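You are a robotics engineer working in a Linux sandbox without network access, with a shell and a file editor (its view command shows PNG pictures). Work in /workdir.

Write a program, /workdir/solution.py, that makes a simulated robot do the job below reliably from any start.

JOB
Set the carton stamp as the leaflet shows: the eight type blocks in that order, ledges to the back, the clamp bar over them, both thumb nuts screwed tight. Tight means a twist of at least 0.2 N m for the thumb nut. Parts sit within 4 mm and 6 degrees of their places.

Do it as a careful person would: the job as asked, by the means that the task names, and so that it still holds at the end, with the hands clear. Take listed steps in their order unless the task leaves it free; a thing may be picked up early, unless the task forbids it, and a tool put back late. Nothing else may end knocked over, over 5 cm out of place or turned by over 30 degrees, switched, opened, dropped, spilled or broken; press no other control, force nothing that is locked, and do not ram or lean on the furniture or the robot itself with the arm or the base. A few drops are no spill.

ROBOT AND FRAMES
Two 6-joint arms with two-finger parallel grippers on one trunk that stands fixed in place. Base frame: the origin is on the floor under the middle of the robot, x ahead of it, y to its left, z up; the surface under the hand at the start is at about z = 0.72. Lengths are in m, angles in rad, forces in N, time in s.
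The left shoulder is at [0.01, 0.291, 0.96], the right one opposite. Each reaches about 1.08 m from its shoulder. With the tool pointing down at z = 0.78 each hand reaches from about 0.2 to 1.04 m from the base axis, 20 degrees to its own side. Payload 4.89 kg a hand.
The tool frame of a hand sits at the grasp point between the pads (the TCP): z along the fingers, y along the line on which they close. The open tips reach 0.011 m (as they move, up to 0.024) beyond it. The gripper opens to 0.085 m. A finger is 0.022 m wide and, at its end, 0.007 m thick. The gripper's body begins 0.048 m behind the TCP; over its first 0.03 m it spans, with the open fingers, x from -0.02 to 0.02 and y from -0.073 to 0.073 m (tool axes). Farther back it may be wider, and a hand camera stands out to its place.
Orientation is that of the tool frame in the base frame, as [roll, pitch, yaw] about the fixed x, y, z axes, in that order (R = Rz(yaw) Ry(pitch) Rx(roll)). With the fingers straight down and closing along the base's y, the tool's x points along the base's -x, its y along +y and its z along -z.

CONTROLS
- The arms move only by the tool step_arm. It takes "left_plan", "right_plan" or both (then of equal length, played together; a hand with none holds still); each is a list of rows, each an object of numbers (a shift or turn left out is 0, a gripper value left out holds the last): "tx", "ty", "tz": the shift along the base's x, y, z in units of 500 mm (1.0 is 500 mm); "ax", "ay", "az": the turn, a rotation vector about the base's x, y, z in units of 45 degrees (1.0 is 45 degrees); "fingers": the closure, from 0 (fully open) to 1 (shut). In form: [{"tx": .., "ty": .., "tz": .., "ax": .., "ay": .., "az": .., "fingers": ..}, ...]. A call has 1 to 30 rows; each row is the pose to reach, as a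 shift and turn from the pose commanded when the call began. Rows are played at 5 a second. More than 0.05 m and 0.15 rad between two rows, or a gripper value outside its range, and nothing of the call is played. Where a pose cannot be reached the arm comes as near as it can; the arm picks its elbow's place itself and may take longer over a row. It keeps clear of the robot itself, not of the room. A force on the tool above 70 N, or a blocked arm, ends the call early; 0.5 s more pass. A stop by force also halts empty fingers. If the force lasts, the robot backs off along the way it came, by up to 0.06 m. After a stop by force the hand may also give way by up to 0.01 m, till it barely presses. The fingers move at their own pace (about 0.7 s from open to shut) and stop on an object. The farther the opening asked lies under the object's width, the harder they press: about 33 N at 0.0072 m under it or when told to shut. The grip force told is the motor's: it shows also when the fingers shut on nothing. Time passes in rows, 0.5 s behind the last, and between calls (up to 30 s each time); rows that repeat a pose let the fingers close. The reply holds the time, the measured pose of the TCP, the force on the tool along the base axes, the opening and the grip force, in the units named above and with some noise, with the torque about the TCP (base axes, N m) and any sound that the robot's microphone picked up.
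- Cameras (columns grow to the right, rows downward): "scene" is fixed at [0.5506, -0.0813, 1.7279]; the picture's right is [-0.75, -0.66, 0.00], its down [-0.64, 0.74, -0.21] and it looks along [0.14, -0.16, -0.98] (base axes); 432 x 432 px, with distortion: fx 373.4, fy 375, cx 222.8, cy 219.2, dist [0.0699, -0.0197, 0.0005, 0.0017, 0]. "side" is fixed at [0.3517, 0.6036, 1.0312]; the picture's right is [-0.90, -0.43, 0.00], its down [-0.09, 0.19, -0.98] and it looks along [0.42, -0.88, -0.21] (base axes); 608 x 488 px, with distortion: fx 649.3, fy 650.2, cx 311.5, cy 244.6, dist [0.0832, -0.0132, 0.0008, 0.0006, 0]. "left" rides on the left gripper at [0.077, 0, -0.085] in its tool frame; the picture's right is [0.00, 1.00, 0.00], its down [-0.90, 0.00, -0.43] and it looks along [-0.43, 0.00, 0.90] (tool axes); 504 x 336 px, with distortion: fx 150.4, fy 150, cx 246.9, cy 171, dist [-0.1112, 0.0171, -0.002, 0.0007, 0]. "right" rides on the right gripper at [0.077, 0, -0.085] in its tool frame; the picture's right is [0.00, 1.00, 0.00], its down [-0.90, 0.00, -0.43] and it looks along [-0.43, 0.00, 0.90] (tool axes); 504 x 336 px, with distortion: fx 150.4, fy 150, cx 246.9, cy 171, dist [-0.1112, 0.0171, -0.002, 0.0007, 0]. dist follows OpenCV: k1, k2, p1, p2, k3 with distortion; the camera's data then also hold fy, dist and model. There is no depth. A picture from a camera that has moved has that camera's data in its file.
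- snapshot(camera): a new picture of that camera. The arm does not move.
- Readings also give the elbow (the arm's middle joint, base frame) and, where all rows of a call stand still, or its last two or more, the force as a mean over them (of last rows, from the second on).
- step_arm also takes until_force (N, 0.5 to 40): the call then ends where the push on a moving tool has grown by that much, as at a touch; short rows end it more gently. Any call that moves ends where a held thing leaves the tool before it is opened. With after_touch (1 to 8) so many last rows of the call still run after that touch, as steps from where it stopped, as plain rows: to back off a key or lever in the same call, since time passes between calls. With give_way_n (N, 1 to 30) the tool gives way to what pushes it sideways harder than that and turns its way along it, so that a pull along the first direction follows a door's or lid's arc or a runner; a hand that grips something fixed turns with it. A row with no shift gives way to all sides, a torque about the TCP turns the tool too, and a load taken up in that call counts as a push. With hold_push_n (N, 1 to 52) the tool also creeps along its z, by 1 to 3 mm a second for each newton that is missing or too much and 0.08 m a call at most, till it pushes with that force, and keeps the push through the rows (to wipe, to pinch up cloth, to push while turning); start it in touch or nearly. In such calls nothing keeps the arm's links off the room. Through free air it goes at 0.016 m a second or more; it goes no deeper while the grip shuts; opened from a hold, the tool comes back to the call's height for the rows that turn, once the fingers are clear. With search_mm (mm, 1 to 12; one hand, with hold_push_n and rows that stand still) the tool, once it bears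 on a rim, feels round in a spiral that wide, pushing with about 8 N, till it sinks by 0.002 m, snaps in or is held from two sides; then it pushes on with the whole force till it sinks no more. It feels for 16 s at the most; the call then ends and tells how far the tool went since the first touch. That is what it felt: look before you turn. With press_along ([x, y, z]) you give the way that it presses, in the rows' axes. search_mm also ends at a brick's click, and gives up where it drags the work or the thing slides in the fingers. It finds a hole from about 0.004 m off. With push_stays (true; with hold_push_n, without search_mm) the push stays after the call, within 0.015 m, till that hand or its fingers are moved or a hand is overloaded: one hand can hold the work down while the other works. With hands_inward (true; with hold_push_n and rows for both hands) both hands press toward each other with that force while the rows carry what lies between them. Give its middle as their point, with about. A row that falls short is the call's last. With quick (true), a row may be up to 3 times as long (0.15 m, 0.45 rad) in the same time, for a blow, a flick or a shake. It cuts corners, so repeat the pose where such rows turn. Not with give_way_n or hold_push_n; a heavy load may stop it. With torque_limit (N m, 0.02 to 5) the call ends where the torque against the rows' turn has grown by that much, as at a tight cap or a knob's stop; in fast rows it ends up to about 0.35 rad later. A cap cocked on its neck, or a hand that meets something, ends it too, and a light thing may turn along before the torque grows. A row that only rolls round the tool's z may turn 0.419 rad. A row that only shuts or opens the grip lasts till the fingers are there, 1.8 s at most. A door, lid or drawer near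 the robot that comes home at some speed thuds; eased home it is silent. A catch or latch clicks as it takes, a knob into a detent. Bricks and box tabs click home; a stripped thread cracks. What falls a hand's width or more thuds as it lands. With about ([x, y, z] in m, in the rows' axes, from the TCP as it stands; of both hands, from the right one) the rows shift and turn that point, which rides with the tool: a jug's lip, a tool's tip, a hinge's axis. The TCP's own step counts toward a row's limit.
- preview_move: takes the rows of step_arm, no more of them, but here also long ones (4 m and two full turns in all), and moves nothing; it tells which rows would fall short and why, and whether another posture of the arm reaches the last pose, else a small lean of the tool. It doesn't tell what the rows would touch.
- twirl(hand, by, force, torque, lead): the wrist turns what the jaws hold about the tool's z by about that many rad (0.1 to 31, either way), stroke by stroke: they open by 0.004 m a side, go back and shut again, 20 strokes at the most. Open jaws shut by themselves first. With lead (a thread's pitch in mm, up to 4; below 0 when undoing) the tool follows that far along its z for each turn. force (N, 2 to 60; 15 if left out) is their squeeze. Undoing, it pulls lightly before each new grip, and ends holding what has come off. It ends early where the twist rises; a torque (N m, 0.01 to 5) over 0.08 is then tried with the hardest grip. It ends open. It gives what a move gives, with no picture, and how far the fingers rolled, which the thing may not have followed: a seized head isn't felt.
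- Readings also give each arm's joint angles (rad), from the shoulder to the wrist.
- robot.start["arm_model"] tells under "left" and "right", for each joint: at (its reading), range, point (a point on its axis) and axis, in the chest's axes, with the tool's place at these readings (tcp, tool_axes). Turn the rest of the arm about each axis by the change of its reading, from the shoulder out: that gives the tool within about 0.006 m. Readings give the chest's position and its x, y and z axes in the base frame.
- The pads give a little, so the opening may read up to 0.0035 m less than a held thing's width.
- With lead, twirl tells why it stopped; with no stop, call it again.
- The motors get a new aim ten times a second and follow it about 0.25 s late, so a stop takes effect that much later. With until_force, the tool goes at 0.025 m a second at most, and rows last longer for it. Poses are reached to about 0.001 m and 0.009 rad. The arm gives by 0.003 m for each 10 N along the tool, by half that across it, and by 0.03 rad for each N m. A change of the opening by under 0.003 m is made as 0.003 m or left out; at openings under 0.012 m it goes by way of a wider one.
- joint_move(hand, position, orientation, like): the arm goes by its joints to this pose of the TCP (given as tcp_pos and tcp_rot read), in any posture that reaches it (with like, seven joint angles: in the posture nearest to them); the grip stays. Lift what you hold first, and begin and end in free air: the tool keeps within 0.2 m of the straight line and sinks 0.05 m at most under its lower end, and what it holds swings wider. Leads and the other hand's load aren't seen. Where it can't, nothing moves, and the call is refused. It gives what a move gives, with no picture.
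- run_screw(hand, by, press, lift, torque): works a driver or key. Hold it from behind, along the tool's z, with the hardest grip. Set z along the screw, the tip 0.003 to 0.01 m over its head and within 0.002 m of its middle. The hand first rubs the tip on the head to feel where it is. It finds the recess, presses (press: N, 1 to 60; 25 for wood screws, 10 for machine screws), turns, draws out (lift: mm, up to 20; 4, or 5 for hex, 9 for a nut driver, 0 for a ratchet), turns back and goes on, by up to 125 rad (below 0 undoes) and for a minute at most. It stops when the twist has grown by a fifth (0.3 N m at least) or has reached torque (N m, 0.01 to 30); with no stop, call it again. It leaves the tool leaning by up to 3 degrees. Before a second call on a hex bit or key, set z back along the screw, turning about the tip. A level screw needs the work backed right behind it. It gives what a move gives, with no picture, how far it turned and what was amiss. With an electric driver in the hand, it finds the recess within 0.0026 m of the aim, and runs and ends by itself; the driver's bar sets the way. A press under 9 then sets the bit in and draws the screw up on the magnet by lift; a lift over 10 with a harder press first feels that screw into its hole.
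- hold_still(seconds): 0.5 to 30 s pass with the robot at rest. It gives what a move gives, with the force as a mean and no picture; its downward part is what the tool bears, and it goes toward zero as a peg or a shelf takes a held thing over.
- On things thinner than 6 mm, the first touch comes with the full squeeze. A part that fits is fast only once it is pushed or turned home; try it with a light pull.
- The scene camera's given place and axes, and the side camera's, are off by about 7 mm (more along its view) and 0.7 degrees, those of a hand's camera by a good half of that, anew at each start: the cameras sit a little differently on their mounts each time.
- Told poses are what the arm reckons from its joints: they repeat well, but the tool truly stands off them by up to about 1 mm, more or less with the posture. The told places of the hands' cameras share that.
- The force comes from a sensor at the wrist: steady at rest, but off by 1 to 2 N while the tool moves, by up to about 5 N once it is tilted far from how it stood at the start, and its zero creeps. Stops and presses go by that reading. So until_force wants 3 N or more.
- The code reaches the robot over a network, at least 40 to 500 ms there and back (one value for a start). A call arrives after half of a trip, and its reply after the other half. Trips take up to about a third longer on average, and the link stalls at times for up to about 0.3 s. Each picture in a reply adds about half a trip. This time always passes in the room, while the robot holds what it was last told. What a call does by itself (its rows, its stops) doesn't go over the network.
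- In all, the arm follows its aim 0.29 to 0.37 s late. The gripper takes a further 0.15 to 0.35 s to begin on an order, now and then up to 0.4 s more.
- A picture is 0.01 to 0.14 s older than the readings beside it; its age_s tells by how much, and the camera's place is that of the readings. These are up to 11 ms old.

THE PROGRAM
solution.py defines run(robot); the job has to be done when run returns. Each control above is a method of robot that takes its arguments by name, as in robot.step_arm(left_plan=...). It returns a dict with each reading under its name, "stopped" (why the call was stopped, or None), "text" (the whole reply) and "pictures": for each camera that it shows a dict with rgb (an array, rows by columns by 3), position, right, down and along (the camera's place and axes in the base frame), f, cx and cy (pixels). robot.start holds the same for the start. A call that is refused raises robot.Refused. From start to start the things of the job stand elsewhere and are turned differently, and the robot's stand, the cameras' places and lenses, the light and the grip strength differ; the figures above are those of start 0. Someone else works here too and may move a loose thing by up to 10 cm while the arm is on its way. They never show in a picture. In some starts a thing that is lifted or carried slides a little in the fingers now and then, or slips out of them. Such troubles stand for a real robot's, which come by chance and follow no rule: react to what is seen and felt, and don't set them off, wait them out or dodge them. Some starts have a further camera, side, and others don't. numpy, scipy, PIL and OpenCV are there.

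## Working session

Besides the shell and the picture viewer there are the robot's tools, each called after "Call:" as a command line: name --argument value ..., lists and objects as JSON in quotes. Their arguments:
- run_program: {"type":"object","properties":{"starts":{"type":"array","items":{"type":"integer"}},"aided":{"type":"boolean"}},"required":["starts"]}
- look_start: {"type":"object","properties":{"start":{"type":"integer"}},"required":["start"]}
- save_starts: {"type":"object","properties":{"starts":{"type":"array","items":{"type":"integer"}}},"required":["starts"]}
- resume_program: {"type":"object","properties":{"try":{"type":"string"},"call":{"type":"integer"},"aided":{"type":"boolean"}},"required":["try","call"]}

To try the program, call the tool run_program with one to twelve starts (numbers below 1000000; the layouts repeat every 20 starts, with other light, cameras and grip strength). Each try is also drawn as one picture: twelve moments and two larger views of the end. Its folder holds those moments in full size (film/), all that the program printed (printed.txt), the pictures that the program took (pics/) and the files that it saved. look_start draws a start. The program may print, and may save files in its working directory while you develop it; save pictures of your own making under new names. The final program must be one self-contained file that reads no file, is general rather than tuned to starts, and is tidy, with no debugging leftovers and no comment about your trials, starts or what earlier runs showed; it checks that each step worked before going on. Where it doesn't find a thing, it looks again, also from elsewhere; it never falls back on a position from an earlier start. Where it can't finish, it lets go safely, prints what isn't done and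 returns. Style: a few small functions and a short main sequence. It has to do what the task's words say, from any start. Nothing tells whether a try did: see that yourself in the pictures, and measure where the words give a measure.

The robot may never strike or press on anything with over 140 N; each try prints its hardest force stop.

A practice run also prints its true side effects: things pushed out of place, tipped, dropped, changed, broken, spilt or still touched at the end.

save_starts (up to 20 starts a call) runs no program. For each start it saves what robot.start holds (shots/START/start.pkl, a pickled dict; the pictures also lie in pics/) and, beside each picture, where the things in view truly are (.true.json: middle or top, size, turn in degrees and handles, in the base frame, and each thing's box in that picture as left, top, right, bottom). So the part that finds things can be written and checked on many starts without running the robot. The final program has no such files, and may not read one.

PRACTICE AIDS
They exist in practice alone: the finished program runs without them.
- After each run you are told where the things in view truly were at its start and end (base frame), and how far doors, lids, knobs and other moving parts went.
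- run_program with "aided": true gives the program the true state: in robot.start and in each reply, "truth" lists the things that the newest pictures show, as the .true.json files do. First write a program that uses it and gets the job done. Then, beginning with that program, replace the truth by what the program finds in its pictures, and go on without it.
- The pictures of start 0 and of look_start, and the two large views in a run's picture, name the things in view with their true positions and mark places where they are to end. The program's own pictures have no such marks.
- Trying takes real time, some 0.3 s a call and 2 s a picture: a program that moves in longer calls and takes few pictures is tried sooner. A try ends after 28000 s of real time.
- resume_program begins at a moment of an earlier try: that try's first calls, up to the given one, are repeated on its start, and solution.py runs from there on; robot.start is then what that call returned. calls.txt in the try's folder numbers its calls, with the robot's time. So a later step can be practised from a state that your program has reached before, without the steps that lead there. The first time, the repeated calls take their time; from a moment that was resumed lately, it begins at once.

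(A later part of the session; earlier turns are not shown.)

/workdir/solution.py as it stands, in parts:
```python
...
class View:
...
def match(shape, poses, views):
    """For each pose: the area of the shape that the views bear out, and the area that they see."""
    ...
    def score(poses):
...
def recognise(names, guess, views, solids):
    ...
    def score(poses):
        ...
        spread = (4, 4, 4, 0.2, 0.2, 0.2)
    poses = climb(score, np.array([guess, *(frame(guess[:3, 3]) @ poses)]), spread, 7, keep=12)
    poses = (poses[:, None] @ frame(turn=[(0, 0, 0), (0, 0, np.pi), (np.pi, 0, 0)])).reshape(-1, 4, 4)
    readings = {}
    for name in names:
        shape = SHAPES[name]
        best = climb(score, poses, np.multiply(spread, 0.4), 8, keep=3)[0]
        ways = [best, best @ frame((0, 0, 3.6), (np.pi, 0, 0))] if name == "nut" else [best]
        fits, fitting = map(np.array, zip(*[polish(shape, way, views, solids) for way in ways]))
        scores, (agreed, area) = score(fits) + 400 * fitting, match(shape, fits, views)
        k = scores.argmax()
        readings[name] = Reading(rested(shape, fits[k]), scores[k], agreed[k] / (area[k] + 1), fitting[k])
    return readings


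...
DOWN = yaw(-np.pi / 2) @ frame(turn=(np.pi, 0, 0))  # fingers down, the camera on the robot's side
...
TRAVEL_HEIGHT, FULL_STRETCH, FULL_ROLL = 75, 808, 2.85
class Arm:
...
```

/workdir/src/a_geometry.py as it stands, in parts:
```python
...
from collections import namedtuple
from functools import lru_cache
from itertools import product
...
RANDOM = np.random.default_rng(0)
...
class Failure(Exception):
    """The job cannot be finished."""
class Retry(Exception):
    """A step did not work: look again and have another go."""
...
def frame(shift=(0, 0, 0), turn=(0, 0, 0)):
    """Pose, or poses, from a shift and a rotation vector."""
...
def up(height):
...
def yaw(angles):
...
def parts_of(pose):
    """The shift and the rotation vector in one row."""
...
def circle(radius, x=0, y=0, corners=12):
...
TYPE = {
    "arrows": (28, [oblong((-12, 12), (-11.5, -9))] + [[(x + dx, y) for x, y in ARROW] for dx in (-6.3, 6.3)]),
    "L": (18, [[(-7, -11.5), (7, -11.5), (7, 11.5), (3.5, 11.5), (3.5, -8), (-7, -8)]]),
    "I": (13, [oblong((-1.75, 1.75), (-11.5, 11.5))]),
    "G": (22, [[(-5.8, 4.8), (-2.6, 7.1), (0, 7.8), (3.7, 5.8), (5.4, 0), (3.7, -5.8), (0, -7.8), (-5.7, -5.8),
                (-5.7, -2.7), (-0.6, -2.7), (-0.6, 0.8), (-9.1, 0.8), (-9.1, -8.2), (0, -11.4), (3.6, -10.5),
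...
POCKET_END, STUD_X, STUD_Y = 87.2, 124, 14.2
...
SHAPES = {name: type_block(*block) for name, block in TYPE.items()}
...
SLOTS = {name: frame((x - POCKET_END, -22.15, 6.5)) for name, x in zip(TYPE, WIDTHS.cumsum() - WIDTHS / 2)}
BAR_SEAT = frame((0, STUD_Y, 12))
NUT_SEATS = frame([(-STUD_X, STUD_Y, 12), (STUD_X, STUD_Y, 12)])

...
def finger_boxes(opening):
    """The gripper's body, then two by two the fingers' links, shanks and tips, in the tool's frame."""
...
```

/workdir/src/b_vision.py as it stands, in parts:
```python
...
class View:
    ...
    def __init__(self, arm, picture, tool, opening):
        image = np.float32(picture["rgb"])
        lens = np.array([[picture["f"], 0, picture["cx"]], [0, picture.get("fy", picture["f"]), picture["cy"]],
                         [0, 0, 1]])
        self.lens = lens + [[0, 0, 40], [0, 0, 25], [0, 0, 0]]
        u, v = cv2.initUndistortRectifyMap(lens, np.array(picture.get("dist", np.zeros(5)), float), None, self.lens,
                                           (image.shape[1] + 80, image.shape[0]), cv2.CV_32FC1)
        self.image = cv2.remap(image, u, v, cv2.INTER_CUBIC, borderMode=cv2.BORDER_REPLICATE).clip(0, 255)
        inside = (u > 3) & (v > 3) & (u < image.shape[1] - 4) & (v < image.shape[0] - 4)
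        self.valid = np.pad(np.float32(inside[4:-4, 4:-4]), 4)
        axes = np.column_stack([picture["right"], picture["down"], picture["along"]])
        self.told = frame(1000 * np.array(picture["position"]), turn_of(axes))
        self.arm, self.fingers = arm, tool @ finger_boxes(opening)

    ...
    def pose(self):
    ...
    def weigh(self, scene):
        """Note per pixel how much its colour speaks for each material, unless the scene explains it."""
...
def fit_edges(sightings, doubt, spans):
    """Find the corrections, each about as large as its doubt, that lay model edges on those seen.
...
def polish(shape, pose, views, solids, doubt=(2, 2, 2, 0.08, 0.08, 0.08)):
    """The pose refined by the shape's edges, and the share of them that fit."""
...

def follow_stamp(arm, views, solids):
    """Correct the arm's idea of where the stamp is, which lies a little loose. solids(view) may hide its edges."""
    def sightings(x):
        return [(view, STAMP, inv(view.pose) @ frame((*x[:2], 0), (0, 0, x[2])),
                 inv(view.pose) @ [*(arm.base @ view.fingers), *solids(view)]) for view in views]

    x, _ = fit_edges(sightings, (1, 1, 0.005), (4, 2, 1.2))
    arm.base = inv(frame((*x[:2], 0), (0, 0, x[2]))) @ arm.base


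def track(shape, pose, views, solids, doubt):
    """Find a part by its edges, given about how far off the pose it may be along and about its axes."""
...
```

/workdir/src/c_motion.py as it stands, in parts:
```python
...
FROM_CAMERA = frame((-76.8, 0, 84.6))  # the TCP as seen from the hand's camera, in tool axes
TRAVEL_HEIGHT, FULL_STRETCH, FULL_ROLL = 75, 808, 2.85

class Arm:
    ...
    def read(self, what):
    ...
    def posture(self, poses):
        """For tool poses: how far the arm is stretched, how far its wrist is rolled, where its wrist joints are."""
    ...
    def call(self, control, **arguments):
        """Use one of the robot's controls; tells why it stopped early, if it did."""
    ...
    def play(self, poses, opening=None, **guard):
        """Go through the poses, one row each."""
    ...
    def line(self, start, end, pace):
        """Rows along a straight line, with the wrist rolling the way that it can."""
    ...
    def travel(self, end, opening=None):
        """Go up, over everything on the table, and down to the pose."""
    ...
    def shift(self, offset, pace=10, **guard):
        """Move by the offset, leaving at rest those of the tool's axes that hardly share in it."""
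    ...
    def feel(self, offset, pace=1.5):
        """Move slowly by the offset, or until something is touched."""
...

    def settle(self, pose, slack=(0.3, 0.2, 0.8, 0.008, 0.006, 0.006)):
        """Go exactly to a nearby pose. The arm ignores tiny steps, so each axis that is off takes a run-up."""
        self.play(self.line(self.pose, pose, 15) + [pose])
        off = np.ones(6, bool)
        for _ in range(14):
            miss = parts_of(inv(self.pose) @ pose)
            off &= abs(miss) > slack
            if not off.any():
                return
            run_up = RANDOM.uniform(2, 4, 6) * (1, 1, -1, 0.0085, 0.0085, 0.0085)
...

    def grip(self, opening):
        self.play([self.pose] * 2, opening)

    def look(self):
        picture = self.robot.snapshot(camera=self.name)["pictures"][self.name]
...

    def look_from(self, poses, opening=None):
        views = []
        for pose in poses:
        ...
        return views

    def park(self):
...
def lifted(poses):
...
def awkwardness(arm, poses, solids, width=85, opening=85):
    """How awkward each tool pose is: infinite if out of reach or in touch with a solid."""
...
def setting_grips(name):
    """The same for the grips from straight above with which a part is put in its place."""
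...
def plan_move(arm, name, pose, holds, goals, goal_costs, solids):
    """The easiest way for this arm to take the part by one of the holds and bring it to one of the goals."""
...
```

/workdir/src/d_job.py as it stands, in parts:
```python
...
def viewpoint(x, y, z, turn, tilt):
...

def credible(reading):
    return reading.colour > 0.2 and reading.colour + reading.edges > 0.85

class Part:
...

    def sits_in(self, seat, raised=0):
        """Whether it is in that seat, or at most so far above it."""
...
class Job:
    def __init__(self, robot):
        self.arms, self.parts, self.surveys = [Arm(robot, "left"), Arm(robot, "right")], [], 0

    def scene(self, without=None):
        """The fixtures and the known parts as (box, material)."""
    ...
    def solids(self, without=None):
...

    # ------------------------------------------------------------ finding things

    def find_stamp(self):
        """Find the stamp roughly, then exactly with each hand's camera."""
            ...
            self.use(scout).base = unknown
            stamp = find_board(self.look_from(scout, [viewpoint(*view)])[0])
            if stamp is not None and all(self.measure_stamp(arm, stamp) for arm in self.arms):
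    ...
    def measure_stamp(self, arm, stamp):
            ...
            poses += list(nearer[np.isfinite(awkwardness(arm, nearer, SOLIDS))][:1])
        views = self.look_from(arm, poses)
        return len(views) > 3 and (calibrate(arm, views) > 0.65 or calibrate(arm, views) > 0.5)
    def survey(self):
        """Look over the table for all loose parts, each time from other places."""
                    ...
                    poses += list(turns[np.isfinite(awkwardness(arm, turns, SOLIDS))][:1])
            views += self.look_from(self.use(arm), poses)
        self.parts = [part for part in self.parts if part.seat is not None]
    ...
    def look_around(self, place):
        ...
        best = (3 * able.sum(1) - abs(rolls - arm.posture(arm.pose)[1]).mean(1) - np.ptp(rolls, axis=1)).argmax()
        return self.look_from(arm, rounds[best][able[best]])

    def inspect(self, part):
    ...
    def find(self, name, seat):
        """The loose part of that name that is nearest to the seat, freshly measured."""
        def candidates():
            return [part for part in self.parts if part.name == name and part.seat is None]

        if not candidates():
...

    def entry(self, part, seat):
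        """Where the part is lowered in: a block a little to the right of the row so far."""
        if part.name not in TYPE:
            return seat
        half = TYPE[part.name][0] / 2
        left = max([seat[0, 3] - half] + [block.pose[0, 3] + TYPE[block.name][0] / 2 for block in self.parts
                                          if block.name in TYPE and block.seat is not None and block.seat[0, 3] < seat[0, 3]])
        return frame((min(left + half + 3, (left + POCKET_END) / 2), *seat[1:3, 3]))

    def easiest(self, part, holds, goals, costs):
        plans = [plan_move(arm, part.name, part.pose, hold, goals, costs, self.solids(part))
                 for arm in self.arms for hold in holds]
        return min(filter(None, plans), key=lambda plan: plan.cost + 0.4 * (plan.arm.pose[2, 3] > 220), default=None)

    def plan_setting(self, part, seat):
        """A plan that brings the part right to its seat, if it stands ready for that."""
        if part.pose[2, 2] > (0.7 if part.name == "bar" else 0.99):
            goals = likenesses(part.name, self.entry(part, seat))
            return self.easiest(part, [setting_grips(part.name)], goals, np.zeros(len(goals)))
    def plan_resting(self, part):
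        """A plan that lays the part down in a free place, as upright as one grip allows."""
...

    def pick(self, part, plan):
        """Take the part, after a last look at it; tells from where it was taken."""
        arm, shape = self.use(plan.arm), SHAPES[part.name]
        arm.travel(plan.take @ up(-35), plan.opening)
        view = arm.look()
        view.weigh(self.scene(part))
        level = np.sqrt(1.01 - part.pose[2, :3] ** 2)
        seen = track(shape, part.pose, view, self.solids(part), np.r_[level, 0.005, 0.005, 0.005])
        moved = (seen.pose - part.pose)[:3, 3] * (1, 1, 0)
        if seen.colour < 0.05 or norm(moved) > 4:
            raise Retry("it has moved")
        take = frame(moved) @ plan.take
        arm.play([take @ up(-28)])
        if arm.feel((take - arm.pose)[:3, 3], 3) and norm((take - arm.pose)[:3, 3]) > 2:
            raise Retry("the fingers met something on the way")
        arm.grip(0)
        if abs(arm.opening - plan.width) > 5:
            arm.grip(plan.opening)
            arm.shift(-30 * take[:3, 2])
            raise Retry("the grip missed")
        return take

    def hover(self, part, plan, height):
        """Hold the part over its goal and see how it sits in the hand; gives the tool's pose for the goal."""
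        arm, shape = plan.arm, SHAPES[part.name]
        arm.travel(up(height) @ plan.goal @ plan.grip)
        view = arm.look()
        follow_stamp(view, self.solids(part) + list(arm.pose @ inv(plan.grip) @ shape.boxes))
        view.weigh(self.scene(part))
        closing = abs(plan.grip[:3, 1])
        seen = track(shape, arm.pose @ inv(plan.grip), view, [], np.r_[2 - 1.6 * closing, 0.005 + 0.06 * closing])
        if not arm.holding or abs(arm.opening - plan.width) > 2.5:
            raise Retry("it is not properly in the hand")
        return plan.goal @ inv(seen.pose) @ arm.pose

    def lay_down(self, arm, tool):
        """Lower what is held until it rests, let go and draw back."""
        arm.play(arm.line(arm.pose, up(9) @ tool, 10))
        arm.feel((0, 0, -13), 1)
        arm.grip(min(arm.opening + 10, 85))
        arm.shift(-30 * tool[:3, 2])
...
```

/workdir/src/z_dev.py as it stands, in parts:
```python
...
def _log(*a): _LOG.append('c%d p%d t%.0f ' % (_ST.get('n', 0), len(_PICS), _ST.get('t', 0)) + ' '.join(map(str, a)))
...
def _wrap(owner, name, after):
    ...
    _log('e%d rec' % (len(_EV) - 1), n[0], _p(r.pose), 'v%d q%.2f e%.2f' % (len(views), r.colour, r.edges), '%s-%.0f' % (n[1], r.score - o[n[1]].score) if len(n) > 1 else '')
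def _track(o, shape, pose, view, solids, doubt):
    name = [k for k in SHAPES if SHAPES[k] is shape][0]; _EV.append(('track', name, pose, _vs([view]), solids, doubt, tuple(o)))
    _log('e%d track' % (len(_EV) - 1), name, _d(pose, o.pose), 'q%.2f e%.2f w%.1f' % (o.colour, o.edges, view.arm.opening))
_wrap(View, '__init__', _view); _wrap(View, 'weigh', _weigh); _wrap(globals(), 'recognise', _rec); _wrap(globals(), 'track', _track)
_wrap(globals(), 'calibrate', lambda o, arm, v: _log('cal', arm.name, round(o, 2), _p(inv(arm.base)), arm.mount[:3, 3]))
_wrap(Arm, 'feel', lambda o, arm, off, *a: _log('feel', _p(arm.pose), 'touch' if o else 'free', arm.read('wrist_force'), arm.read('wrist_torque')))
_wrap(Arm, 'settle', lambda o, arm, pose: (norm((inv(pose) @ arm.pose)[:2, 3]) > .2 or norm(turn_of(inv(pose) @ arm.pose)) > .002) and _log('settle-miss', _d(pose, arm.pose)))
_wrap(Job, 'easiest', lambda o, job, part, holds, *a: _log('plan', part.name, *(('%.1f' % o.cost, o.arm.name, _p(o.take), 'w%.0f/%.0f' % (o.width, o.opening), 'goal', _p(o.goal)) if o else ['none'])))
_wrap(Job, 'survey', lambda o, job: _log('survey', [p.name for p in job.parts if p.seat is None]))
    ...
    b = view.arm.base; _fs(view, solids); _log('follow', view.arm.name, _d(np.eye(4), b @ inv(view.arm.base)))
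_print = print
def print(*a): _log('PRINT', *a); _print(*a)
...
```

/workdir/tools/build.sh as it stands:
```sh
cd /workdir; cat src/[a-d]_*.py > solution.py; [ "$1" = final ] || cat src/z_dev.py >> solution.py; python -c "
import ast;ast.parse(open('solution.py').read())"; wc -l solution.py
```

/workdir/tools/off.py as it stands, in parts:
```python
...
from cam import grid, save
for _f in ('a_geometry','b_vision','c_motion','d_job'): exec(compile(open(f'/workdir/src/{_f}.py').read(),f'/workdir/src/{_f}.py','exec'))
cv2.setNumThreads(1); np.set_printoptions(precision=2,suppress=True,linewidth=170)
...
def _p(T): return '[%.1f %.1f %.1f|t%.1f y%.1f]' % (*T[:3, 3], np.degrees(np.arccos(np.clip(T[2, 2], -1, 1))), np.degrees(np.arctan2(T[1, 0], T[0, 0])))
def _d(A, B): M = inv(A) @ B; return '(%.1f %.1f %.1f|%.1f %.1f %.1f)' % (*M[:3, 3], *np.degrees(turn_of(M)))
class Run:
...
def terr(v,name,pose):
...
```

```bash
cd /workdir && cat > tools/ed.py <<'E'
A,B,C,D,Z=['/workdir/src/%s.py'%n for n in('a_geometry','b_vision','c_motion','d_job','z_dev')]
def sub(path, old, new, count=1):
    s=open(path).read(); assert old in s,(path,old[:70]); open(path,'w').write(s.replace(old,new,count))
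def between(path,a,b,new):
    s=open(path).read(); i=s.index(a); j=s.index(b,i+1) if b else len(s); open(path,'w').write(s[:i]+new+s[j:])
E
python - <<'E'
exec(open('tools/ed.py').read())
sub(A,'NUT_SEATS = frame([(-STUD_X, STUD_Y, 12), (STUD_X, STUD_Y, 12)])','NUT_SEATS = [frame((x, STUD_Y, 12)) for x in (-STUD_X, STUD_X)]')
between(C,'    def settle(','    def grip(','''    def settle(self, pose, slack=(0.4, 0.4, 0.8, 0.006, 0.006, 0.008)):
        """Go exactly to a nearby pose. The arm ignores tiny steps, so each axis that is off takes a run-up."""
        off = np.ones(6, bool)
        if (abs(parts_of(inv(self.pose) @ pose)) > 5 * LEAST_STEP).any():
            self.play(self.line(self.pose, pose, 15) + [pose])
        for _ in range(14):
            miss = parts_of(inv(self.pose) @ pose)
            off &= abs(miss) > slack
            if not off.any():
                return
            rows = off * np.array([RANDOM.uniform(-4, -2, 6) * LEAST_STEP, miss, miss])
            self.play(self.pose @ frame(*np.hsplit(rows, 2)))

''')
sub(C,'''TRAVEL_HEIGHT, FULL''','''LEAST_STEP = np.array([1, 1, 1, 0.0085, 0.0085, 0.0085])
TRAVEL_HEIGHT, FULL''')
sub(C,'''    def look(self):''','''    def release(self):
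        self.grip(min(self.opening + 9, 85))
        self.shift(-30 * self.pose[:3, 2])

    def lay_down(self, tool):
        """Lower what is held until it rests, at about that pose of the tool, and let go."""
        self.play(self.line(self.pose, up(10) @ tool, 10), until_force=8)
        self.feel((0, 0, -15), 1)
        self.release()

    def look(self):''')
sub(B,'''    x, _ = fit_edges(sightings, (1, 1, 0.005), (4, 2, 1.2))''','''    x, _ = fit_edges(sightings, (1, 1, 0.005), (5, 3, 1.5, 1.2))''')
between(D,'    def look_from(','    # ------------------------------------------------------------ finding','')
sub(D,'self.look_from(scout, [viewpoint(*view)])','scout.look_from([viewpoint(*view)], 85)')
sub(D,'self.look_from(arm, poses)','arm.look_from(poses, 85)')
sub(D,'self.look_from(self.use(arm), poses)','self.use(arm).look_from(poses, 85)')
sub(D,'''        return self.look_from(arm, rounds[best][able[best]])
''','''        views = arm.look_from(rounds[best][able[best]], 85)
        if views and on_stamp(place):
            follow_stamp(arm, views, lambda view: self.solids())
        return views
''')
sub(D,'''def credible(''','''def on_stamp(place):
    return abs(place[0]) < 150 and abs(place[1]) < 50


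def credible(''')
sub(D,'''        self.arms, self.parts, self.surveys = [Arm(robot, "left"), Arm(robot, "right")], [], 0
''','''        self.arms, self.parts = [Arm(robot, "left"), Arm(robot, "right")], []
        self.surveys = self.troubles = 0
''')
sub(D,'''        """The loose part of that name that is nearest to the seat, freshly measured."""
        def candidates():
            return [part for part in self.parts if part.name == name and part.seat is None]
''','''        """The part of that name that is in the seat or else nearest to it, freshly measured."""
        def candidates():
            return [part for part in self.parts if part.name == name and (part.seat is None or part.seat is seat)]
''')
between(D,'    def entry(','    def plan_setting(','''    def entry(self, part, seat):
        """Where the part is lowered in: a block a little to the right of its left neighbour."""
        if part.name not in TYPE:
            return seat
        x, half = seat[0, 3], TYPE[part.name][0] / 2
        row = [(block.pose[0, 3], TYPE[block.name][0] / 2) for block in self.parts
               if block.name in TYPE and block.seat is not None]
        left = max([x - half] + [middle + reach for middle, reach in row if middle < x])
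        right = min([POCKET_END] + [middle - reach for middle, reach in row if middle > x])
        return frame((min(left + half + 3, (left + right) / 2), *seat[1:3, 3]))

    def easiest(self, part, holds, goals, goal_costs):
        """The easiest plan for either arm; the more has gone wrong, the more chance has a say."""
        plans = [plan_move(arm, part.name, part.pose, (width, tools, costs + self.troubles * RANDOM.random(len(costs))),
                           goals, goal_costs, self.solids(part)) for arm in self.arms for width, tools, costs in holds]
        return min(filter(None, plans), key=lambda plan: plan.cost + 0.4 * (plan.arm.pose[2, 3] > 220), default=None)

''')
between(D,'    def pick(',None,'''    def pick(self, part, plan):
        """Take the part, after a last look at it; tells from where it was taken."""
        arm = self.use(plan.arm)
        views = arm.look_from([plan.take @ up(-35)], plan.opening)
        views[0].weigh(self.scene(part))
        level = np.sqrt(1.01 - part.pose[2, :3] ** 2)
        seen = track(SHAPES[part.name], part.pose, views, self.solids(part), np.r_[level, 0.005, 0.005, 0.005])
        moved = (seen.pose - part.pose)[:3, 3] * (1, 1, 0)
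        if seen.colour < 0.05 or norm(moved) > 5:
            raise Retry("it has moved")
        take = frame(moved * (plan.take[2, 2] < -0.95)) @ plan.take
        arm.settle(take @ up(-32))
        stuck = arm.feel((take - arm.pose)[:3, 3], 2.5) and norm((take - arm.pose)[:3, 3]) > 2
        if not stuck:
            arm.grip(0)
        if stuck or abs(arm.opening - plan.width) > 5:
            arm.grip(plan.opening)
            arm.shift(-30 * take[:3, 2])
            raise Retry("the fingers met something on the way" if stuck else "the grip missed")
        return take

    def hover(self, part, plan):
        """Hold the part over its goal and see how it sits in the hand; gives the tool's pose for the goal."""
        arm, shape, tool = plan.arm, SHAPES[part.name], plan.goal @ plan.grip
        poses = frame([(0, 45, 0), (0, -45, 0), (0, 0, 0)]) @ lifted(tool)
        views = arm.look_from(poses[arm.posture(poses)[0] < FULL_STRETCH + 3])
        if not arm.holding or abs(arm.opening - plan.width) > 2.5:
            raise Retry("it is not properly in the hand")
        if on_stamp(plan.goal[:3, 3]):
            follow_stamp(arm, views, lambda view: [*self.solids(part), *arm.base @ view.tool @ inv(plan.grip) @ shape.boxes])
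        for view in views:
            view.weigh(self.scene(part))
            view.told, view.fingers = views[-1].told, views[-1].fingers
        held, closing = arm.pose @ inv(plan.grip), abs(plan.grip[:3, 1])
        kept, fitting = polish(shape, held, views, [], (0.25, 0.25, 0.25, 0.002, 0.002, 0.002))
        slid = track(shape, held, views, [], np.r_[3 - 2.7 * closing, 0.003 + 0.08 * closing])
        if slid.edges > fitting + 0.1:
            return plan.goal @ inv(slid.pose) @ arm.pose
        return frame((held - kept)[:3, 3]) @ tool

    def insert(self, part, plan, seat):
        """Lower the part into its seat, trying a little aside wherever it lands on an edge."""
        arm, (height, home, slack, nudges) = plan.arm, FITS.get(part.name, FITS["block"])
        for x, y, turn in nudges:
            tool = self.hover(part, plan)
            if np.isinf(awkwardness(arm, up(3) @ tool[None], self.solids(part), plan.width, plan.width)):
                raise Retry("it has slid too far in the fingers")
            arm.settle(frame((x, y, height)) @ tool @ yaw(turn), slack)
            arm.feel((0, 0, -height - 4))
            if arm.pose[2, 3] < tool[2, 3] + home:
                break
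            arm.shift((0, 0, 15), 5)
        else:
            raise Retry("it would not go in")
        if part.name in TYPE:
            arm.shift((0, 0, 1.5))
            arm.feel((min(seat[0, 3] - plan.goal[0, 3] - x, 0) - 1.5, 0, 0), 0.5)
        arm.release()

    def move(self, part, plan, seat=None):
        """Carry out a plan, into the seat if one is given. If that fails, the part is put back."""
        arm, take = plan.arm, self.pick(part, plan)
        try:
            if seat is None:
                arm.lay_down(self.hover(part, plan))
            else:
                self.insert(part, plan, seat)
            part.expect_at(plan.goal if seat is None else seat)
        except Retry:
            if arm.holding:
                arm.travel(up(30) @ take)
                arm.lay_down(take)
            else:
                part.expect_at(frame((*arm.pose[:2, 3], -15)))
            raise

    def advance(self, name, seat):
        """Look at the part for this seat and tell whether it is in it; if not, bring it a step nearer."""
        part = self.find(name, seat)
        if part.sits_in(seat, raised=6.5 * (name == "nut")):
            part.seat = seat
            return True
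        loose = sorted((other for other in self.parts if other.seat is None),
                       key=lambda other: norm((other.pose - part.pose)[:3, 3]))
        strays = [other for other in loose[1:] if on_stamp(other.pose[:3, 3])]
        plan = None if strays and self.troubles < 3 else self.plan_setting(part, seat)
        if plan:
            return self.move(part, plan, seat)
        for other in strays + loose[:3]:
            plan = self.plan_resting(other)
            if plan:
                return self.move(other, plan)
        raise Retry("there is no way to take it")

    def install(self, steps):
        """Work through the steps (name, seat). After any trouble the step before is checked again."""
        done = furthest = tries = 0
        while done < len(steps):
            name, tries = steps[done][0], tries + 1
            if tries > 40:
                raise Failure(f"'{name}' could not be put in its place")
            try:
                done += bool(self.advance(*steps[done]))
            except Retry as trouble:
                print(f"{name}: {trouble}; looking again")
                done, self.troubles = max(done - 1, 0), self.troubles + 1
                self.recover()
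            if done > furthest:
                furthest, tries, self.troubles = done, 0, 0

    def recover(self):
        """Empty the hands; where trouble repeats, measure everything anew."""
        with suppress(Retry):
            self.empty_hands()
            if self.troubles % 6 == 0:
                self.find_stamp()
            if self.troubles % 3 == 0:
                self.survey()

    def empty_hands(self):
        for arm in self.arms:
            if arm.holding:
                arm.feel((0, 0, -20 - arm.pose[2, 3]))
                arm.release()

    # ------------------------------------------------------------ the nuts

    def reach_nut(self, place, roll):
        """Put the open fingers round a nut on its stud, with the wrist rolled that far."""
        arm = self.use(min(self.arms, key=lambda arm: arm.posture(frame(place) @ DOWN)[0]))
        tool = frame(place) @ setting_grips("nut")[1][0]
        tool = tool @ yaw(roll - arm.posture(tool)[1])
        arm.travel(up(15) @ tool, 40)
        arm.settle(up(15) @ tool)
        arm.feel((0, 0, -15), 2.5)
        return arm, tool

    def run_down(self, seat):
        """Turn a nut down its thread, 1 mm a turn, in long strokes until it meets the bar."""
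        height = next(part.pose[2, 3] - seat[2, 3] for part in self.parts if part.seat is seat)
        arm, tool = self.reach_nut((up(height) @ seat)[:3, 3], -2.7)
        stroke = yaw(np.linspace(0, 5.4, 15)[1:])
        for turns in np.arange(14) * 5.4 / (2 * np.pi):
            arm.settle(up(-min(turns + 0.4, height)) @ tool, FITS["nut"][2])
            arm.grip(0)
            stopped = arm.play(arm.pose @ stroke, torque_limit=0.13)
            arm.grip(40)
            if stopped:
                return
            arm.play(arm.pose @ inv(stroke))
        raise Failure("a thumb nut does not run down its stud")

    def tighten(self, seat):
        arm, _ = self.reach_nut(seat[:3, 3], -1.5)
        for torque in (0.28, 0.28, 0.25, 0.22):
            stopped = arm.call("twirl", hand=arm.name, by=4, force=60, torque=torque, lead=1)
            if "torque asked" in (stopped or ""):
                return arm.release()
        raise Failure("a thumb nut does not get tight")


# How a part goes into its seat: from what height, below what height it is in, how exactly the tool
# has to stand over it, and the offsets (x, y, turn) that are tried.
FITS = {
    "block": (34, 3.5, (0.4, 0.2, 1, 0.004, 0.006, 0.006),
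              [(x, y, 0) for x in (0, 0.9, -0.9) for y in (0, -0.6, 0.6)]),
    "bar": (28, 4, (0.2, 0.2, 1, 0.004, 0.004, 0.0015),
            [(x, y, 0) for x in (0, 0.7, -0.7) for y in (0, -0.5, 0.5)] + [(0, 0, 0.004), (0, 0, -0.004)]),
    "nut": (16, 8.5, (0.25, 0.25, 0.8, 0.006, 0.006, 0.04),
            [(0, 0, 0)] + [(x, y, 0) for x, y in circle(1.2, corners=6)]),
}


def run(robot):
    job, blocks = Job(robot), list(SLOTS.items())
    clamp = [("bar", BAR_SEAT)] + [("nut", seat) for seat in NUT_SEATS]
    try:
        job.find_stamp()
        job.install(blocks)
        job.install(blocks + clamp)
        for seat in NUT_SEATS[::-1]:
            job.run_down(seat)
        for seat in NUT_SEATS:
            job.tighten(seat)
        for name, seat in clamp[::-1]:
            if not job.find(name, seat).sits_in(seat):
                raise Failure(f"'{name}' is not down in its place")
        print("The stamp is set.")
    except (Failure, Retry) as failure:
        print(f"Not finished: {failure}")
    with suppress(Retry):
        job.empty_hands()
        for arm in job.arms:
            arm.park()
''')
sub(D,'''    def sits_in(''','''    def expect_at(self, pose):
        self.readings = {name: reading._replace(pose=pose) for name, reading in self.readings.items()}

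    def sits_in(''')
sub(A,'from functools','from contextlib import suppress\nfrom functools')
sub(B,'self.arm, self.fingers = arm, tool @ finger_boxes(opening)','self.arm, self.tool, self.fingers = arm, tool, tool @ finger_boxes(opening)')
# dev wrappers
between(Z,'def _track(','_wrap(View','''def _track(o, shape, pose, views, solids, doubt):
    name = [k for k in SHAPES if SHAPES[k] is shape][0]
    if _ST.get('inrec'): return
    _EV.append(('track', name, pose, _vs(views), solids, doubt, tuple(o))); more = ''
    if not len(solids): k, f = polish(shape, pose, views, [], (0.25, 0.25, 0.25, 0.002, 0.002, 0.002)); more = 'kept %s e%.2f F%.0f' % (_d(pose, k).split('|')[0], f, views[0].arm.read('grasp_force'))
    _log('e%d track' % (len(_EV) - 1), name, _d(pose, o.pose), 'q%.2f e%.2f w%.1f' % (o.colour, o.edges, views[0].arm.opening), more)
_r0 = recognise
def recognise(*a):
    _ST['inrec'] = 1; o = _r0(*a); _ST['inrec'] = 0; return o
''')
between(Z,"_wrap(Arm, 'settle'","_wrap(Job, 'easiest'","""_wrap(Arm, 'settle', lambda o, arm, pose, slack=None: slack and (abs(parts_of(inv(pose) @ arm.pose)) > 2 * np.array(slack)).any() and _log('settle-miss', _d(pose, arm.pose)))
_wrap(Arm, 'play', lambda o, arm, *a, **k: 'torque_limit' in k and _log('stroke', _p(arm.pose), 'w%.1f' % arm.opening, arm.read('wrist_force'), arm.read('wrist_torque')))
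""")
between(Z,'def follow_stamp(','_print =','''def follow_stamp(arm, views, solids):
    b = arm.base; _fs(arm, views, solids); _log('follow', arm.name[0], '%.1f %.1f %.2f' % tuple(parts_of(b @ inv(arm.base))[[0, 1, 5]] * (1, 1, 57.3)))
''')
E
cat > tools/t10.py <<'E'
exec(open('/workdir/tools/off.py').read())
R=Run('010_start1')
for i,E in enumerate(R.E):
    if E[0]=='recognise' and E[1]==['bar'] and i<76:
        V=R.views(i); t=time.time(); r=recognise(E[1],E[2],V,E[4])['bar']
        r2=track(SHAPES['bar'],r.pose,V,E[4],(3,3,4,.03,.03,.02))
        print(i,_p(r.pose),'q%.2f e%.2f'%r[2:],terr(V[-1],'bar',r.pose),'|',_p(r2.pose),'q%.2f e%.2f'%r2[2:],terr(V[-1],'bar',r2.pose),[t['tilt'] for t in V[-1].truth if 'bar' in t['name']])
E
export OMP_NUM_THREADS=1 OPENBLAS_NUM_THREADS=1; python tools/t10.py
```

```text
8 [-0.0 109.3 -16.0|t0.0 y0.0] q0.90 e0.88 [-0.  -0.7  0.5] | [-0.0 109.3 -15.4|t0.1 y0.0] q0.90 e0.89 [-0.  -0.7  1.1] [0]
55 [0.2 109.0 -16.0|t0.0 y0.1] q0.93 e0.91 [-0.8  0.   0.5] | [0.2 109.0 -14.7|t0.4 y0.1] q0.93 e0.91 [-0.8  0.   1.8] [0]
58 [0.4 109.8 -16.0|t0.0 y-179.8] q0.94 e0.80 [-0.6  0.8  0.5] | [0.4 109.8 -15.6|t0.7 y-179.8] q0.94 e0.80 [-0.6  0.8  0.9] [0]
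61 [-18.4 11.0 18.7|t2.6 y-179.7] q0.87 e0.38 [-3.4 -3.9 -9.8] | [-15.3 15.5 28.6|t1.0 y-179.7] q0.92 e0.69 [-0.3  0.5  0.1] [0]
63 [-5.3 13.9 20.6|t3.3 y0.5] q0.90 e0.41 [ 9.7 -1.  -7.9] | [-9.4 15.7 28.9|t0.3 y0.3] q0.89 e0.75 [5.6 0.7 0.4] [0]
65 [-9.1 13.3 24.9|t1.1 y0.4] q0.89 e0.51 [ 5.9 -1.7 -3.6] | [-15.1 15.4 28.7|t0.2 y0.4] q0.92 e0.74 [-0.2  0.4  0.2] [0]
67 [-8.6 13.3 24.7|t1.1 y0.4] q0.88 e0.51 [ 6.4 -1.7 -3.8] | [-15.3 15.6 28.6|t0.2 y0.3] q0.93 e0.77 [-0.3  0.6  0.1] [0]
70 [46.6 68.1 8.3|t4.3 y2.0] q0.48 e0.22 [62.6  2.9 17.8] | [43.9 66.9 3.6|t2.1 y0.5] q0.51 e0.19 [59.8  1.8 13.1] [19]
71 [-18.0 61.4 -16.0|t0.0 y0.2] q0.98 e0.53 [-2.  -3.6 -6.5] | [-18.0 61.4 -13.8|t1.9 y0.3] q0.97 e0.56 [-2.  -3.5 -4.3] [19]
72 [-13.5 61.5 -12.2|t3.8 y0.2] q0.97 e0.54 [ 2.5 -3.7 -2.7] | [-16.0 64.8 -8.4|t16.3 y0.4] q0.94 e0.63 [-0.  -0.9  1.2] [19]
74 [-15.7 61.3 -14.1|t0.4 y0.1] q0.97 e0.53 [-0.7 -4.7 -4.6] | [-18.3 61.4 -14.2|t0.6 y0.2] q0.96 e0.54 [-3.3 -4.6 -4.7] [19]
```

```bash
cd /workdir && python - <<'E'
exec(open('tools/ed.py').read())
sub(B,'''        fits, fitting = map(np.array, zip(*[polish(shape, way, views, solids) for way in ways]))
        scores, (agreed, area) = score(fits) + 400 * fitting, match(shape, fits, views)
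''','''        if name == "bar":  # as grey as the table, so its edges have to decide
            ways = [guess, *best @ frame(turn=np.outer((-0.4, -0.2, 0, 0.2, 0.4), (1, 0, 0)))]
            for _ in range(2):
                ways = [track(shape, way, views, solids, (5, 3, 5, 0.1, 0.02, 0.01)).pose for way in ways]
        fits, fitting = map(np.array, zip(*[polish(shape, way, views, solids) for way in ways]))
        scores, (agreed, area) = score(fits) + (8000 if name == "bar" else 400) * fitting, match(shape, fits, views)
''')
E
export OMP_NUM_THREADS=1 OPENBLAS_NUM_THREADS=1; time python tools/t10.py | cut -d'|' -f1,2; sh tools/build.sh; python -m pyflakes solution.py 2>/dev/null | head
```

```text
8 [-0.0 109.3 -16.0|t0.0 y0.0] q0.90 e0.89 [-0.  -0.7  0.5] 
55 [0.2 109.0 -16.0|t0.0 y-179.9] q0.93 e0.92 [-0.8  0.   0.5] 
58 [0.3 109.8 -16.0|t0.0 y0.1] q0.94 e0.81 [-0.7  0.8  0.5] 
61 [-15.3 15.5 28.6|t1.0 y0.3] q0.92 e0.70 [-0.3  0.5  0.1] 
63 [-15.4 15.7 28.8|t0.3 y0.3] q0.91 e0.83 [-0.4  0.7  0.3] 
65 [-15.1 15.4 28.7|t0.1 y-179.6] q0.92 e0.75 [-0.1  0.5  0.2] 
67 [-15.3 15.6 28.6|t0.2 y0.3] q0.93 e0.78 [-0.3  0.6  0.1] 
70 [73.4 68.0 -5.6|t28.1 y-179.8] q0.77 e0.39 [89.4  1.8  4.2] 
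71 [-15.8 65.1 -9.1|t18.1 y0.2] q0.96 e0.77 [ 0.1 -0.7  0.6] 
72 [-15.9 64.9 -9.2|t18.4 y0.2] q0.96 e0.84 [ 0.1 -0.9  0.5] 
74 [-15.8 65.0 -9.1|t18.3 y-179.9] q0.96 e0.86 [-0.8 -1.8  0.5] 
1267 solution.py
real	1m7.804s
user	1m7.146s
sys	0m0.620s
```

Call:
run_program --starts '[1,14,2,5,3]' --aided true

```text
start 1: the program ran to its end; ended at 2032 s after 1046 calls; force stops 0; side effects: none; picture: runs/013_start1/film.png
truly, at the start (base frame, m): arrows type block middle [0.648, 0.025, 0.747], turned 58.0 degrees; letter l type block middle [0.787, 0.207, 0.747], turned 38.0 degrees; letter i type block middle [0.644, -0.311, 0.747], turned -70.0 degrees; letter g type block middle [0.595, 0.152, 0.735], turned 143.0 degrees; letter a type block middle [0.734, -0.291, 0.747], turned -70.0 degrees; letter r type block middle [0.689, -0.227, 0.747], turned -84.0 degrees; letter f type block middle [0.732, 0.143, 0.747], turned -34.0 degrees; wine glass type block middle [0.633, -0.08, 0.747], turned 19.0 degrees; clamp bar middle [0.885, -0.068, 0.74], turned -90.0 degrees; thumb nut middle [0.78, 0.147, 0.738], turned -90.0 degrees; thumb nut middle [0.808, -0.316, 0.738], turned 146.0 degrees; rubber ball middle [0.88, 0.152, 0.754], turned -90.0 degrees; stamp block middle [0.775, -0.068, 0.754], turned -90.0 degrees
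truly, at the end (base frame, m): arrows type block middle [0.758, 0.006, 0.767], turned -90.0 degrees; letter l type block middle [0.758, -0.017, 0.767], turned -90.0 degrees; letter i type block middle [0.758, -0.033, 0.767], turned -90.0 degrees; letter g type block middle [0.758, -0.051, 0.767], turned -90.0 degrees; letter a type block middle [0.758, -0.074, 0.767], turned -90.0 degrees; letter r type block middle [0.758, -0.097, 0.767], turned -90.0 degrees; letter f type block middle [0.758, -0.117, 0.767], turned -90.0 degrees; wine glass type block middle [0.758, -0.14, 0.767], turned -90.0 degrees; clamp bar middle [0.791, -0.068, 0.768], turned -90.0 degrees; thumb nut middle [0.79, 0.057, 0.771], turned -160.0 degrees; thumb nut middle [0.79, -0.191, 0.771], turned 128.0 degrees
truly, parts that move: lid left corner tab turns from 85 (shut) to 0 (open) degrees: -0.1 at the start, -0.1 to -0.1 on the way, -0.1 at the end
arrows: the part slipped out of the fingers; looking again
arrows: it has moved; looking again
arrows: it has moved; looking again
nut: it has slid too far in the fingers; looking again
nut: the part slipped out of the fingers; looking again
nut: the part slipped out of the fingers; looking again
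The stamp is set.

start 14: the program ran to its end; ended at 4749 s after 2390 calls; force stops 0; side effects: none; picture: runs/013_start14/film.png
truly, at the start (base frame, m): arrows type block middle [0.741, -0.131, 0.747], turned -89.0 degrees; letter l type block middle [0.636, -0.066, 0.729], turned -66.0 degrees; letter i type block middle [0.714, -0.312, 0.742], turned 157.0 degrees; letter g type block middle [0.634, 0.221, 0.735], turned -128.0 degrees; letter a type block middle [0.63, -0.224, 0.732], turned 55.0 degrees; letter r type block middle [0.73, 0.177, 0.747], turned 104.0 degrees; letter f type block middle [0.737, 0.044, 0.747], turned -59.0 degrees; wine glass type block middle [0.727, -0.013, 0.747], turned 47.0 degrees; clamp bar middle [0.906, -0.149, 0.74], turned -91.0 degrees; thumb nut middle [0.88, 0.293, 0.726], turned -41.0 degrees; thumb nut middle [0.789, -0.314, 0.726], turned 175.0 degrees; stamp block middle [0.824, -0.02, 0.754], turned -90.0 degrees; type work board middle [0.829, -0.02, 0.731], turned -90.0 degrees
truly, at the end (base frame, m): arrows type block middle [0.807, 0.054, 0.767], turned -90.0 degrees; letter l type block middle [0.807, 0.031, 0.767], turned -90.0 degrees; letter i type block middle [0.607, -0.022, 0.735], turned -135.0 degrees; letter g type block middle [0.594, -0.034, 0.735], turned -135.0 degrees; letter a type block middle [0.808, -0.026, 0.767], turned -90.0 degrees; letter r type block middle [0.807, -0.049, 0.767], turned -90.0 degrees; letter f type block middle [0.807, -0.069, 0.767], turned -90.0 degrees; wine glass type block middle [0.807, -0.092, 0.767], turned -90.0 degrees; clamp bar middle [0.906, -0.149, 0.74], turned -91.0 degrees; thumb nut middle [0.88, 0.293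, 0.726], turned -41.0 degrees; thumb nut middle [0.789, -0.314, 0.726], turned 175.0 degrees
truly, parts that move: lid left corner tab turns from 85 (shut) to 0 (open) degrees: -0.1 at the start, -0.1 to -0.1 on the way, -0.1 at the end; lid left corner tab turns from 85 (shut) to 0 (open) degrees: -0.1 at the start, -0.1 to -0.1 on the way, -0.1 at the end; lid left corner tab turns from 85 (shut) to 0 (open) degrees: -0 at the start, -0 to -0 on the way, -0 at the end
arrows: it has moved; looking again
arrows: it is not where it was; looking again
I: the part slipped out of the fingers; looking again
I: the block shows another sign; looking again
I: the block shows another sign; looking again
I: that was another block; looking again
I: the block shows another sign; looking again
I: the block shows another sign; looking again
I: the block shows another sign; looking again
I: the block shows another sign; looking again
I: that was another block; looking again
I: that was another block; looking again
I: the block shows another sign; looking again
I: the block shows another sign; looking again
I: the block shows another sign; looking again
I: the block shows another sign; looking again
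I: that was another block; looking again
I: the block shows another sign; looking again
I: the block shows another sign; looking again
I: that was another block; looking again
I: the block shows another sign; looking again
I: that was another block; looking again
I: that was another block; looking again
Not finished: 'L' could not be put in its place

start 2: the program ran to its end; ended at 1410 s after 697 calls; force stops 0; side effects: none; picture: runs/013_start2/film.png
truly, at the start (base frame, m): arrows type block middle [0.823, -0.364, 0.747], turned -159.0 degrees; letter l type block middle [0.697, 0.081, 0.747], turned 10.0 degrees; letter i type block middle [0.921, -0.373, 0.747], turned 157.0 degrees; letter g type block middle [0.729, 0.148, 0.747], turned -160.0 degrees; letter a type block middle [0.702, -0.13, 0.747], turned 7.0 degrees; letter r type block middle [0.675, -0.381, 0.747], turned 20.0 degrees; letter f type block middle [0.74, 0.0, 0.747], turned -143.0 degrees; wine glass type block middle [0.634, -0.181, 0.733], turned 123.0 degrees; clamp bar middle [0.944, -0.192, 0.74], turned 79.0 degrees; thumb nut middle [0.848, 0.175, 0.733], turned -177.0 degrees; thumb nut middle [0.828, -0.292, 0.738], turned -19.0 degrees
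truly, at the end (base frame, m): arrows type block middle [0.808, -0.045, 0.767], turned -90.0 degrees; letter l type block middle [0.807, -0.068, 0.767], turned -90.0 degrees; letter i type block middle [0.808, -0.083, 0.767], turned -90.0 degrees; letter g type block middle [0.808, -0.101, 0.767], turned -90.0 degrees; letter a type block middle [0.807, -0.124, 0.767], turned -90.0 degrees; letter r type block middle [0.808, -0.147, 0.767], turned -90.0 degrees; letter f type block middle [0.807, -0.167, 0.767], turned -90.0 degrees; wine glass type block middle [0.807, -0.19, 0.767], turned -90.0 degrees; clamp bar middle [0.84, -0.118, 0.768], turned 90.0 degrees; thumb nut middle [0.84, 0.006, 0.771], turned -15.0 degrees; thumb nut middle [0.839, -0.242, 0.771], turned -37.0 degrees
The stamp is set.

start 5: the program ran to its end; ended at 1887 s after 799 calls; force stops 0; side effects: none; picture: runs/013_start5/film.png
truly, at the start (base frame, m): arrows type block middle [0.86, -0.347, 0.747], turned -108.0 degrees; letter l type block middle [0.706, -0.183, 0.742], turned -112.0 degrees; letter i type block middle [0.744, 0.049, 0.747], turned 97.0 degrees; letter g type block middle [0.766, 0.174, 0.747], turned -55.0 degrees; letter a type block middle [0.756, 0.112, 0.747], turned -160.0 degrees; letter r type block middle [0.728, -0.097, 0.747], turned 9.0 degrees; letter f type block middle [0.827, 0.21, 0.747], turned 45.0 degrees; wine glass type block middle [0.876, -0.287, 0.747], turned 148.0 degrees; clamp bar middle [0.985, -0.068, 0.74], turned -90.0 degrees; thumb nut middle [0.918, 0.192, 0.738], turned 112.0 degrees; thumb nut middle [0.965, -0.321, 0.738], turned -30.0 degrees; rubber ball middle [0.98, 0.152, 0.754],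 turned -90.0 degrees; stamp block middle [0.875, -0.068, 0.754], turned -90.0 degrees
truly, at the end (base frame, m): arrows type block middle [0.857, 0.005, 0.767], turned -90.0 degrees; letter l type block middle [0.858, -0.018, 0.767], turned -90.0 degrees; letter i type block middle [0.857, -0.033, 0.767], turned -90.0 degrees; letter g type block middle [0.858, -0.051, 0.767], turned -90.0 degrees; letter a type block middle [0.857, -0.075, 0.767], turned -90.0 degrees; letter r type block middle [0.858, -0.097, 0.767], turned -90.0 degrees; letter f type block middle [0.857, -0.118, 0.767], turned -90.0 degrees; wine glass type block middle [0.857, -0.14, 0.767], turned -90.0 degrees; clamp bar middle [0.889, -0.068, 0.768], turned -90.0 degrees; thumb nut middle [0.89, 0.056, 0.771], turned 81.0 degrees; thumb nut middle [0.889, -0.192, 0.771], turned -55.0 degrees; lid left corner tab middle [0.425, 0.647, 0.644], turned to -0.1 degrees (shut 85.0, open 0.0); lid left corner tab middle [0.427, 0.647, 0.638], turned to -0.0 degrees (shut 85.0, open 0.0); lid left corner tab middle [0.4, 0.644, 0.621], turned to 0.1 degrees (shut 85.0, open 0.0)
truly, parts that move: lid left corner tab turns from 85 (shut) to 0 (open) degrees: -0.1 at the start, -0.1 to -0.1 on the way, -0.1 at the end; lid left corner tab turns from 85 (shut) to 0 (open) degrees: -0 at the start, -0 to -0 on the way, -0 at the end; lid left corner tab turns from 85 (shut) to 0 (open) degrees: -0.1 at the start, -0.1 to -0.1 on the way, -0.1 at the end; lid left corner tab turns from 85 (shut) to 0 (open) degrees: 0.1 at the start, 0.1 to 0.1 on the way, 0.1 at the end
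The stamp is set.

start 3: the program ran to its end; ended at 1473 s after 699 calls; force stops 0; side effects: none; picture: runs/013_start3/film.png
truly, at the start (base frame, m): arrows type block middle [0.748, -0.239, 0.747], turned -87.0 degrees; letter l type block middle [0.734, 0.162, 0.747], turned 103.0 degrees; letter i type block middle [0.622, -0.122, 0.747], turned 114.0 degrees; letter g type block middle [0.577, 0.196, 0.735], turned -121.0 degrees; letter a type block middle [0.74, -0.296, 0.747], turned 80.0 degrees; letter r type block middle [0.661, -0.275, 0.747], turned 25.0 degrees; letter f type block middle [0.682, 0.155, 0.747], turned 10.0 degrees; wine glass type block middle [0.702, -0.025, 0.747], turned 167.0 degrees; clamp bar middle [0.895, -0.072, 0.74], turned 83.0 degrees; thumb nut middle [0.762, 0.214, 0.738], turned -22.0 degrees; thumb nut middle [0.613, -0.033, 0.732], turned -82.0 degrees; stamp block middle [0.775, -0.018, 0.754], turned -90.0 degrees; type work board middle [0.78, -0.018, 0.731], turned -90.0 degrees; rubber ball middle [0.88, 0.202, 0.754], turned -90.0 degrees
truly, at the end (base frame, m): arrows type block middle [0.757, 0.055, 0.767], turned -90.0 degrees; letter l type block middle [0.757, 0.032, 0.767], turned -90.0 degrees; letter i type block middle [0.757, 0.017, 0.767], turned -90.0 degrees; letter g type block middle [0.757, -0.001, 0.767], turned -90.0 degrees; letter a type block middle [0.757, -0.025, 0.767], turned -90.0 degrees; letter r type block middle [0.757, -0.047, 0.767], turned -90.0 degrees; letter f type block middle [0.757, -0.068, 0.767], turned -90.0 degrees; wine glass type block middle [0.757, -0.09, 0.767], turned -90.0 degrees; clamp bar middle [0.789, -0.018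, 0.768], turned 90.0 degrees; thumb nut middle [0.789, 0.106, 0.771], turned -56.0 degrees; thumb nut middle [0.789, -0.142, 0.771], turned -33.0 degrees
The stamp is set.
```

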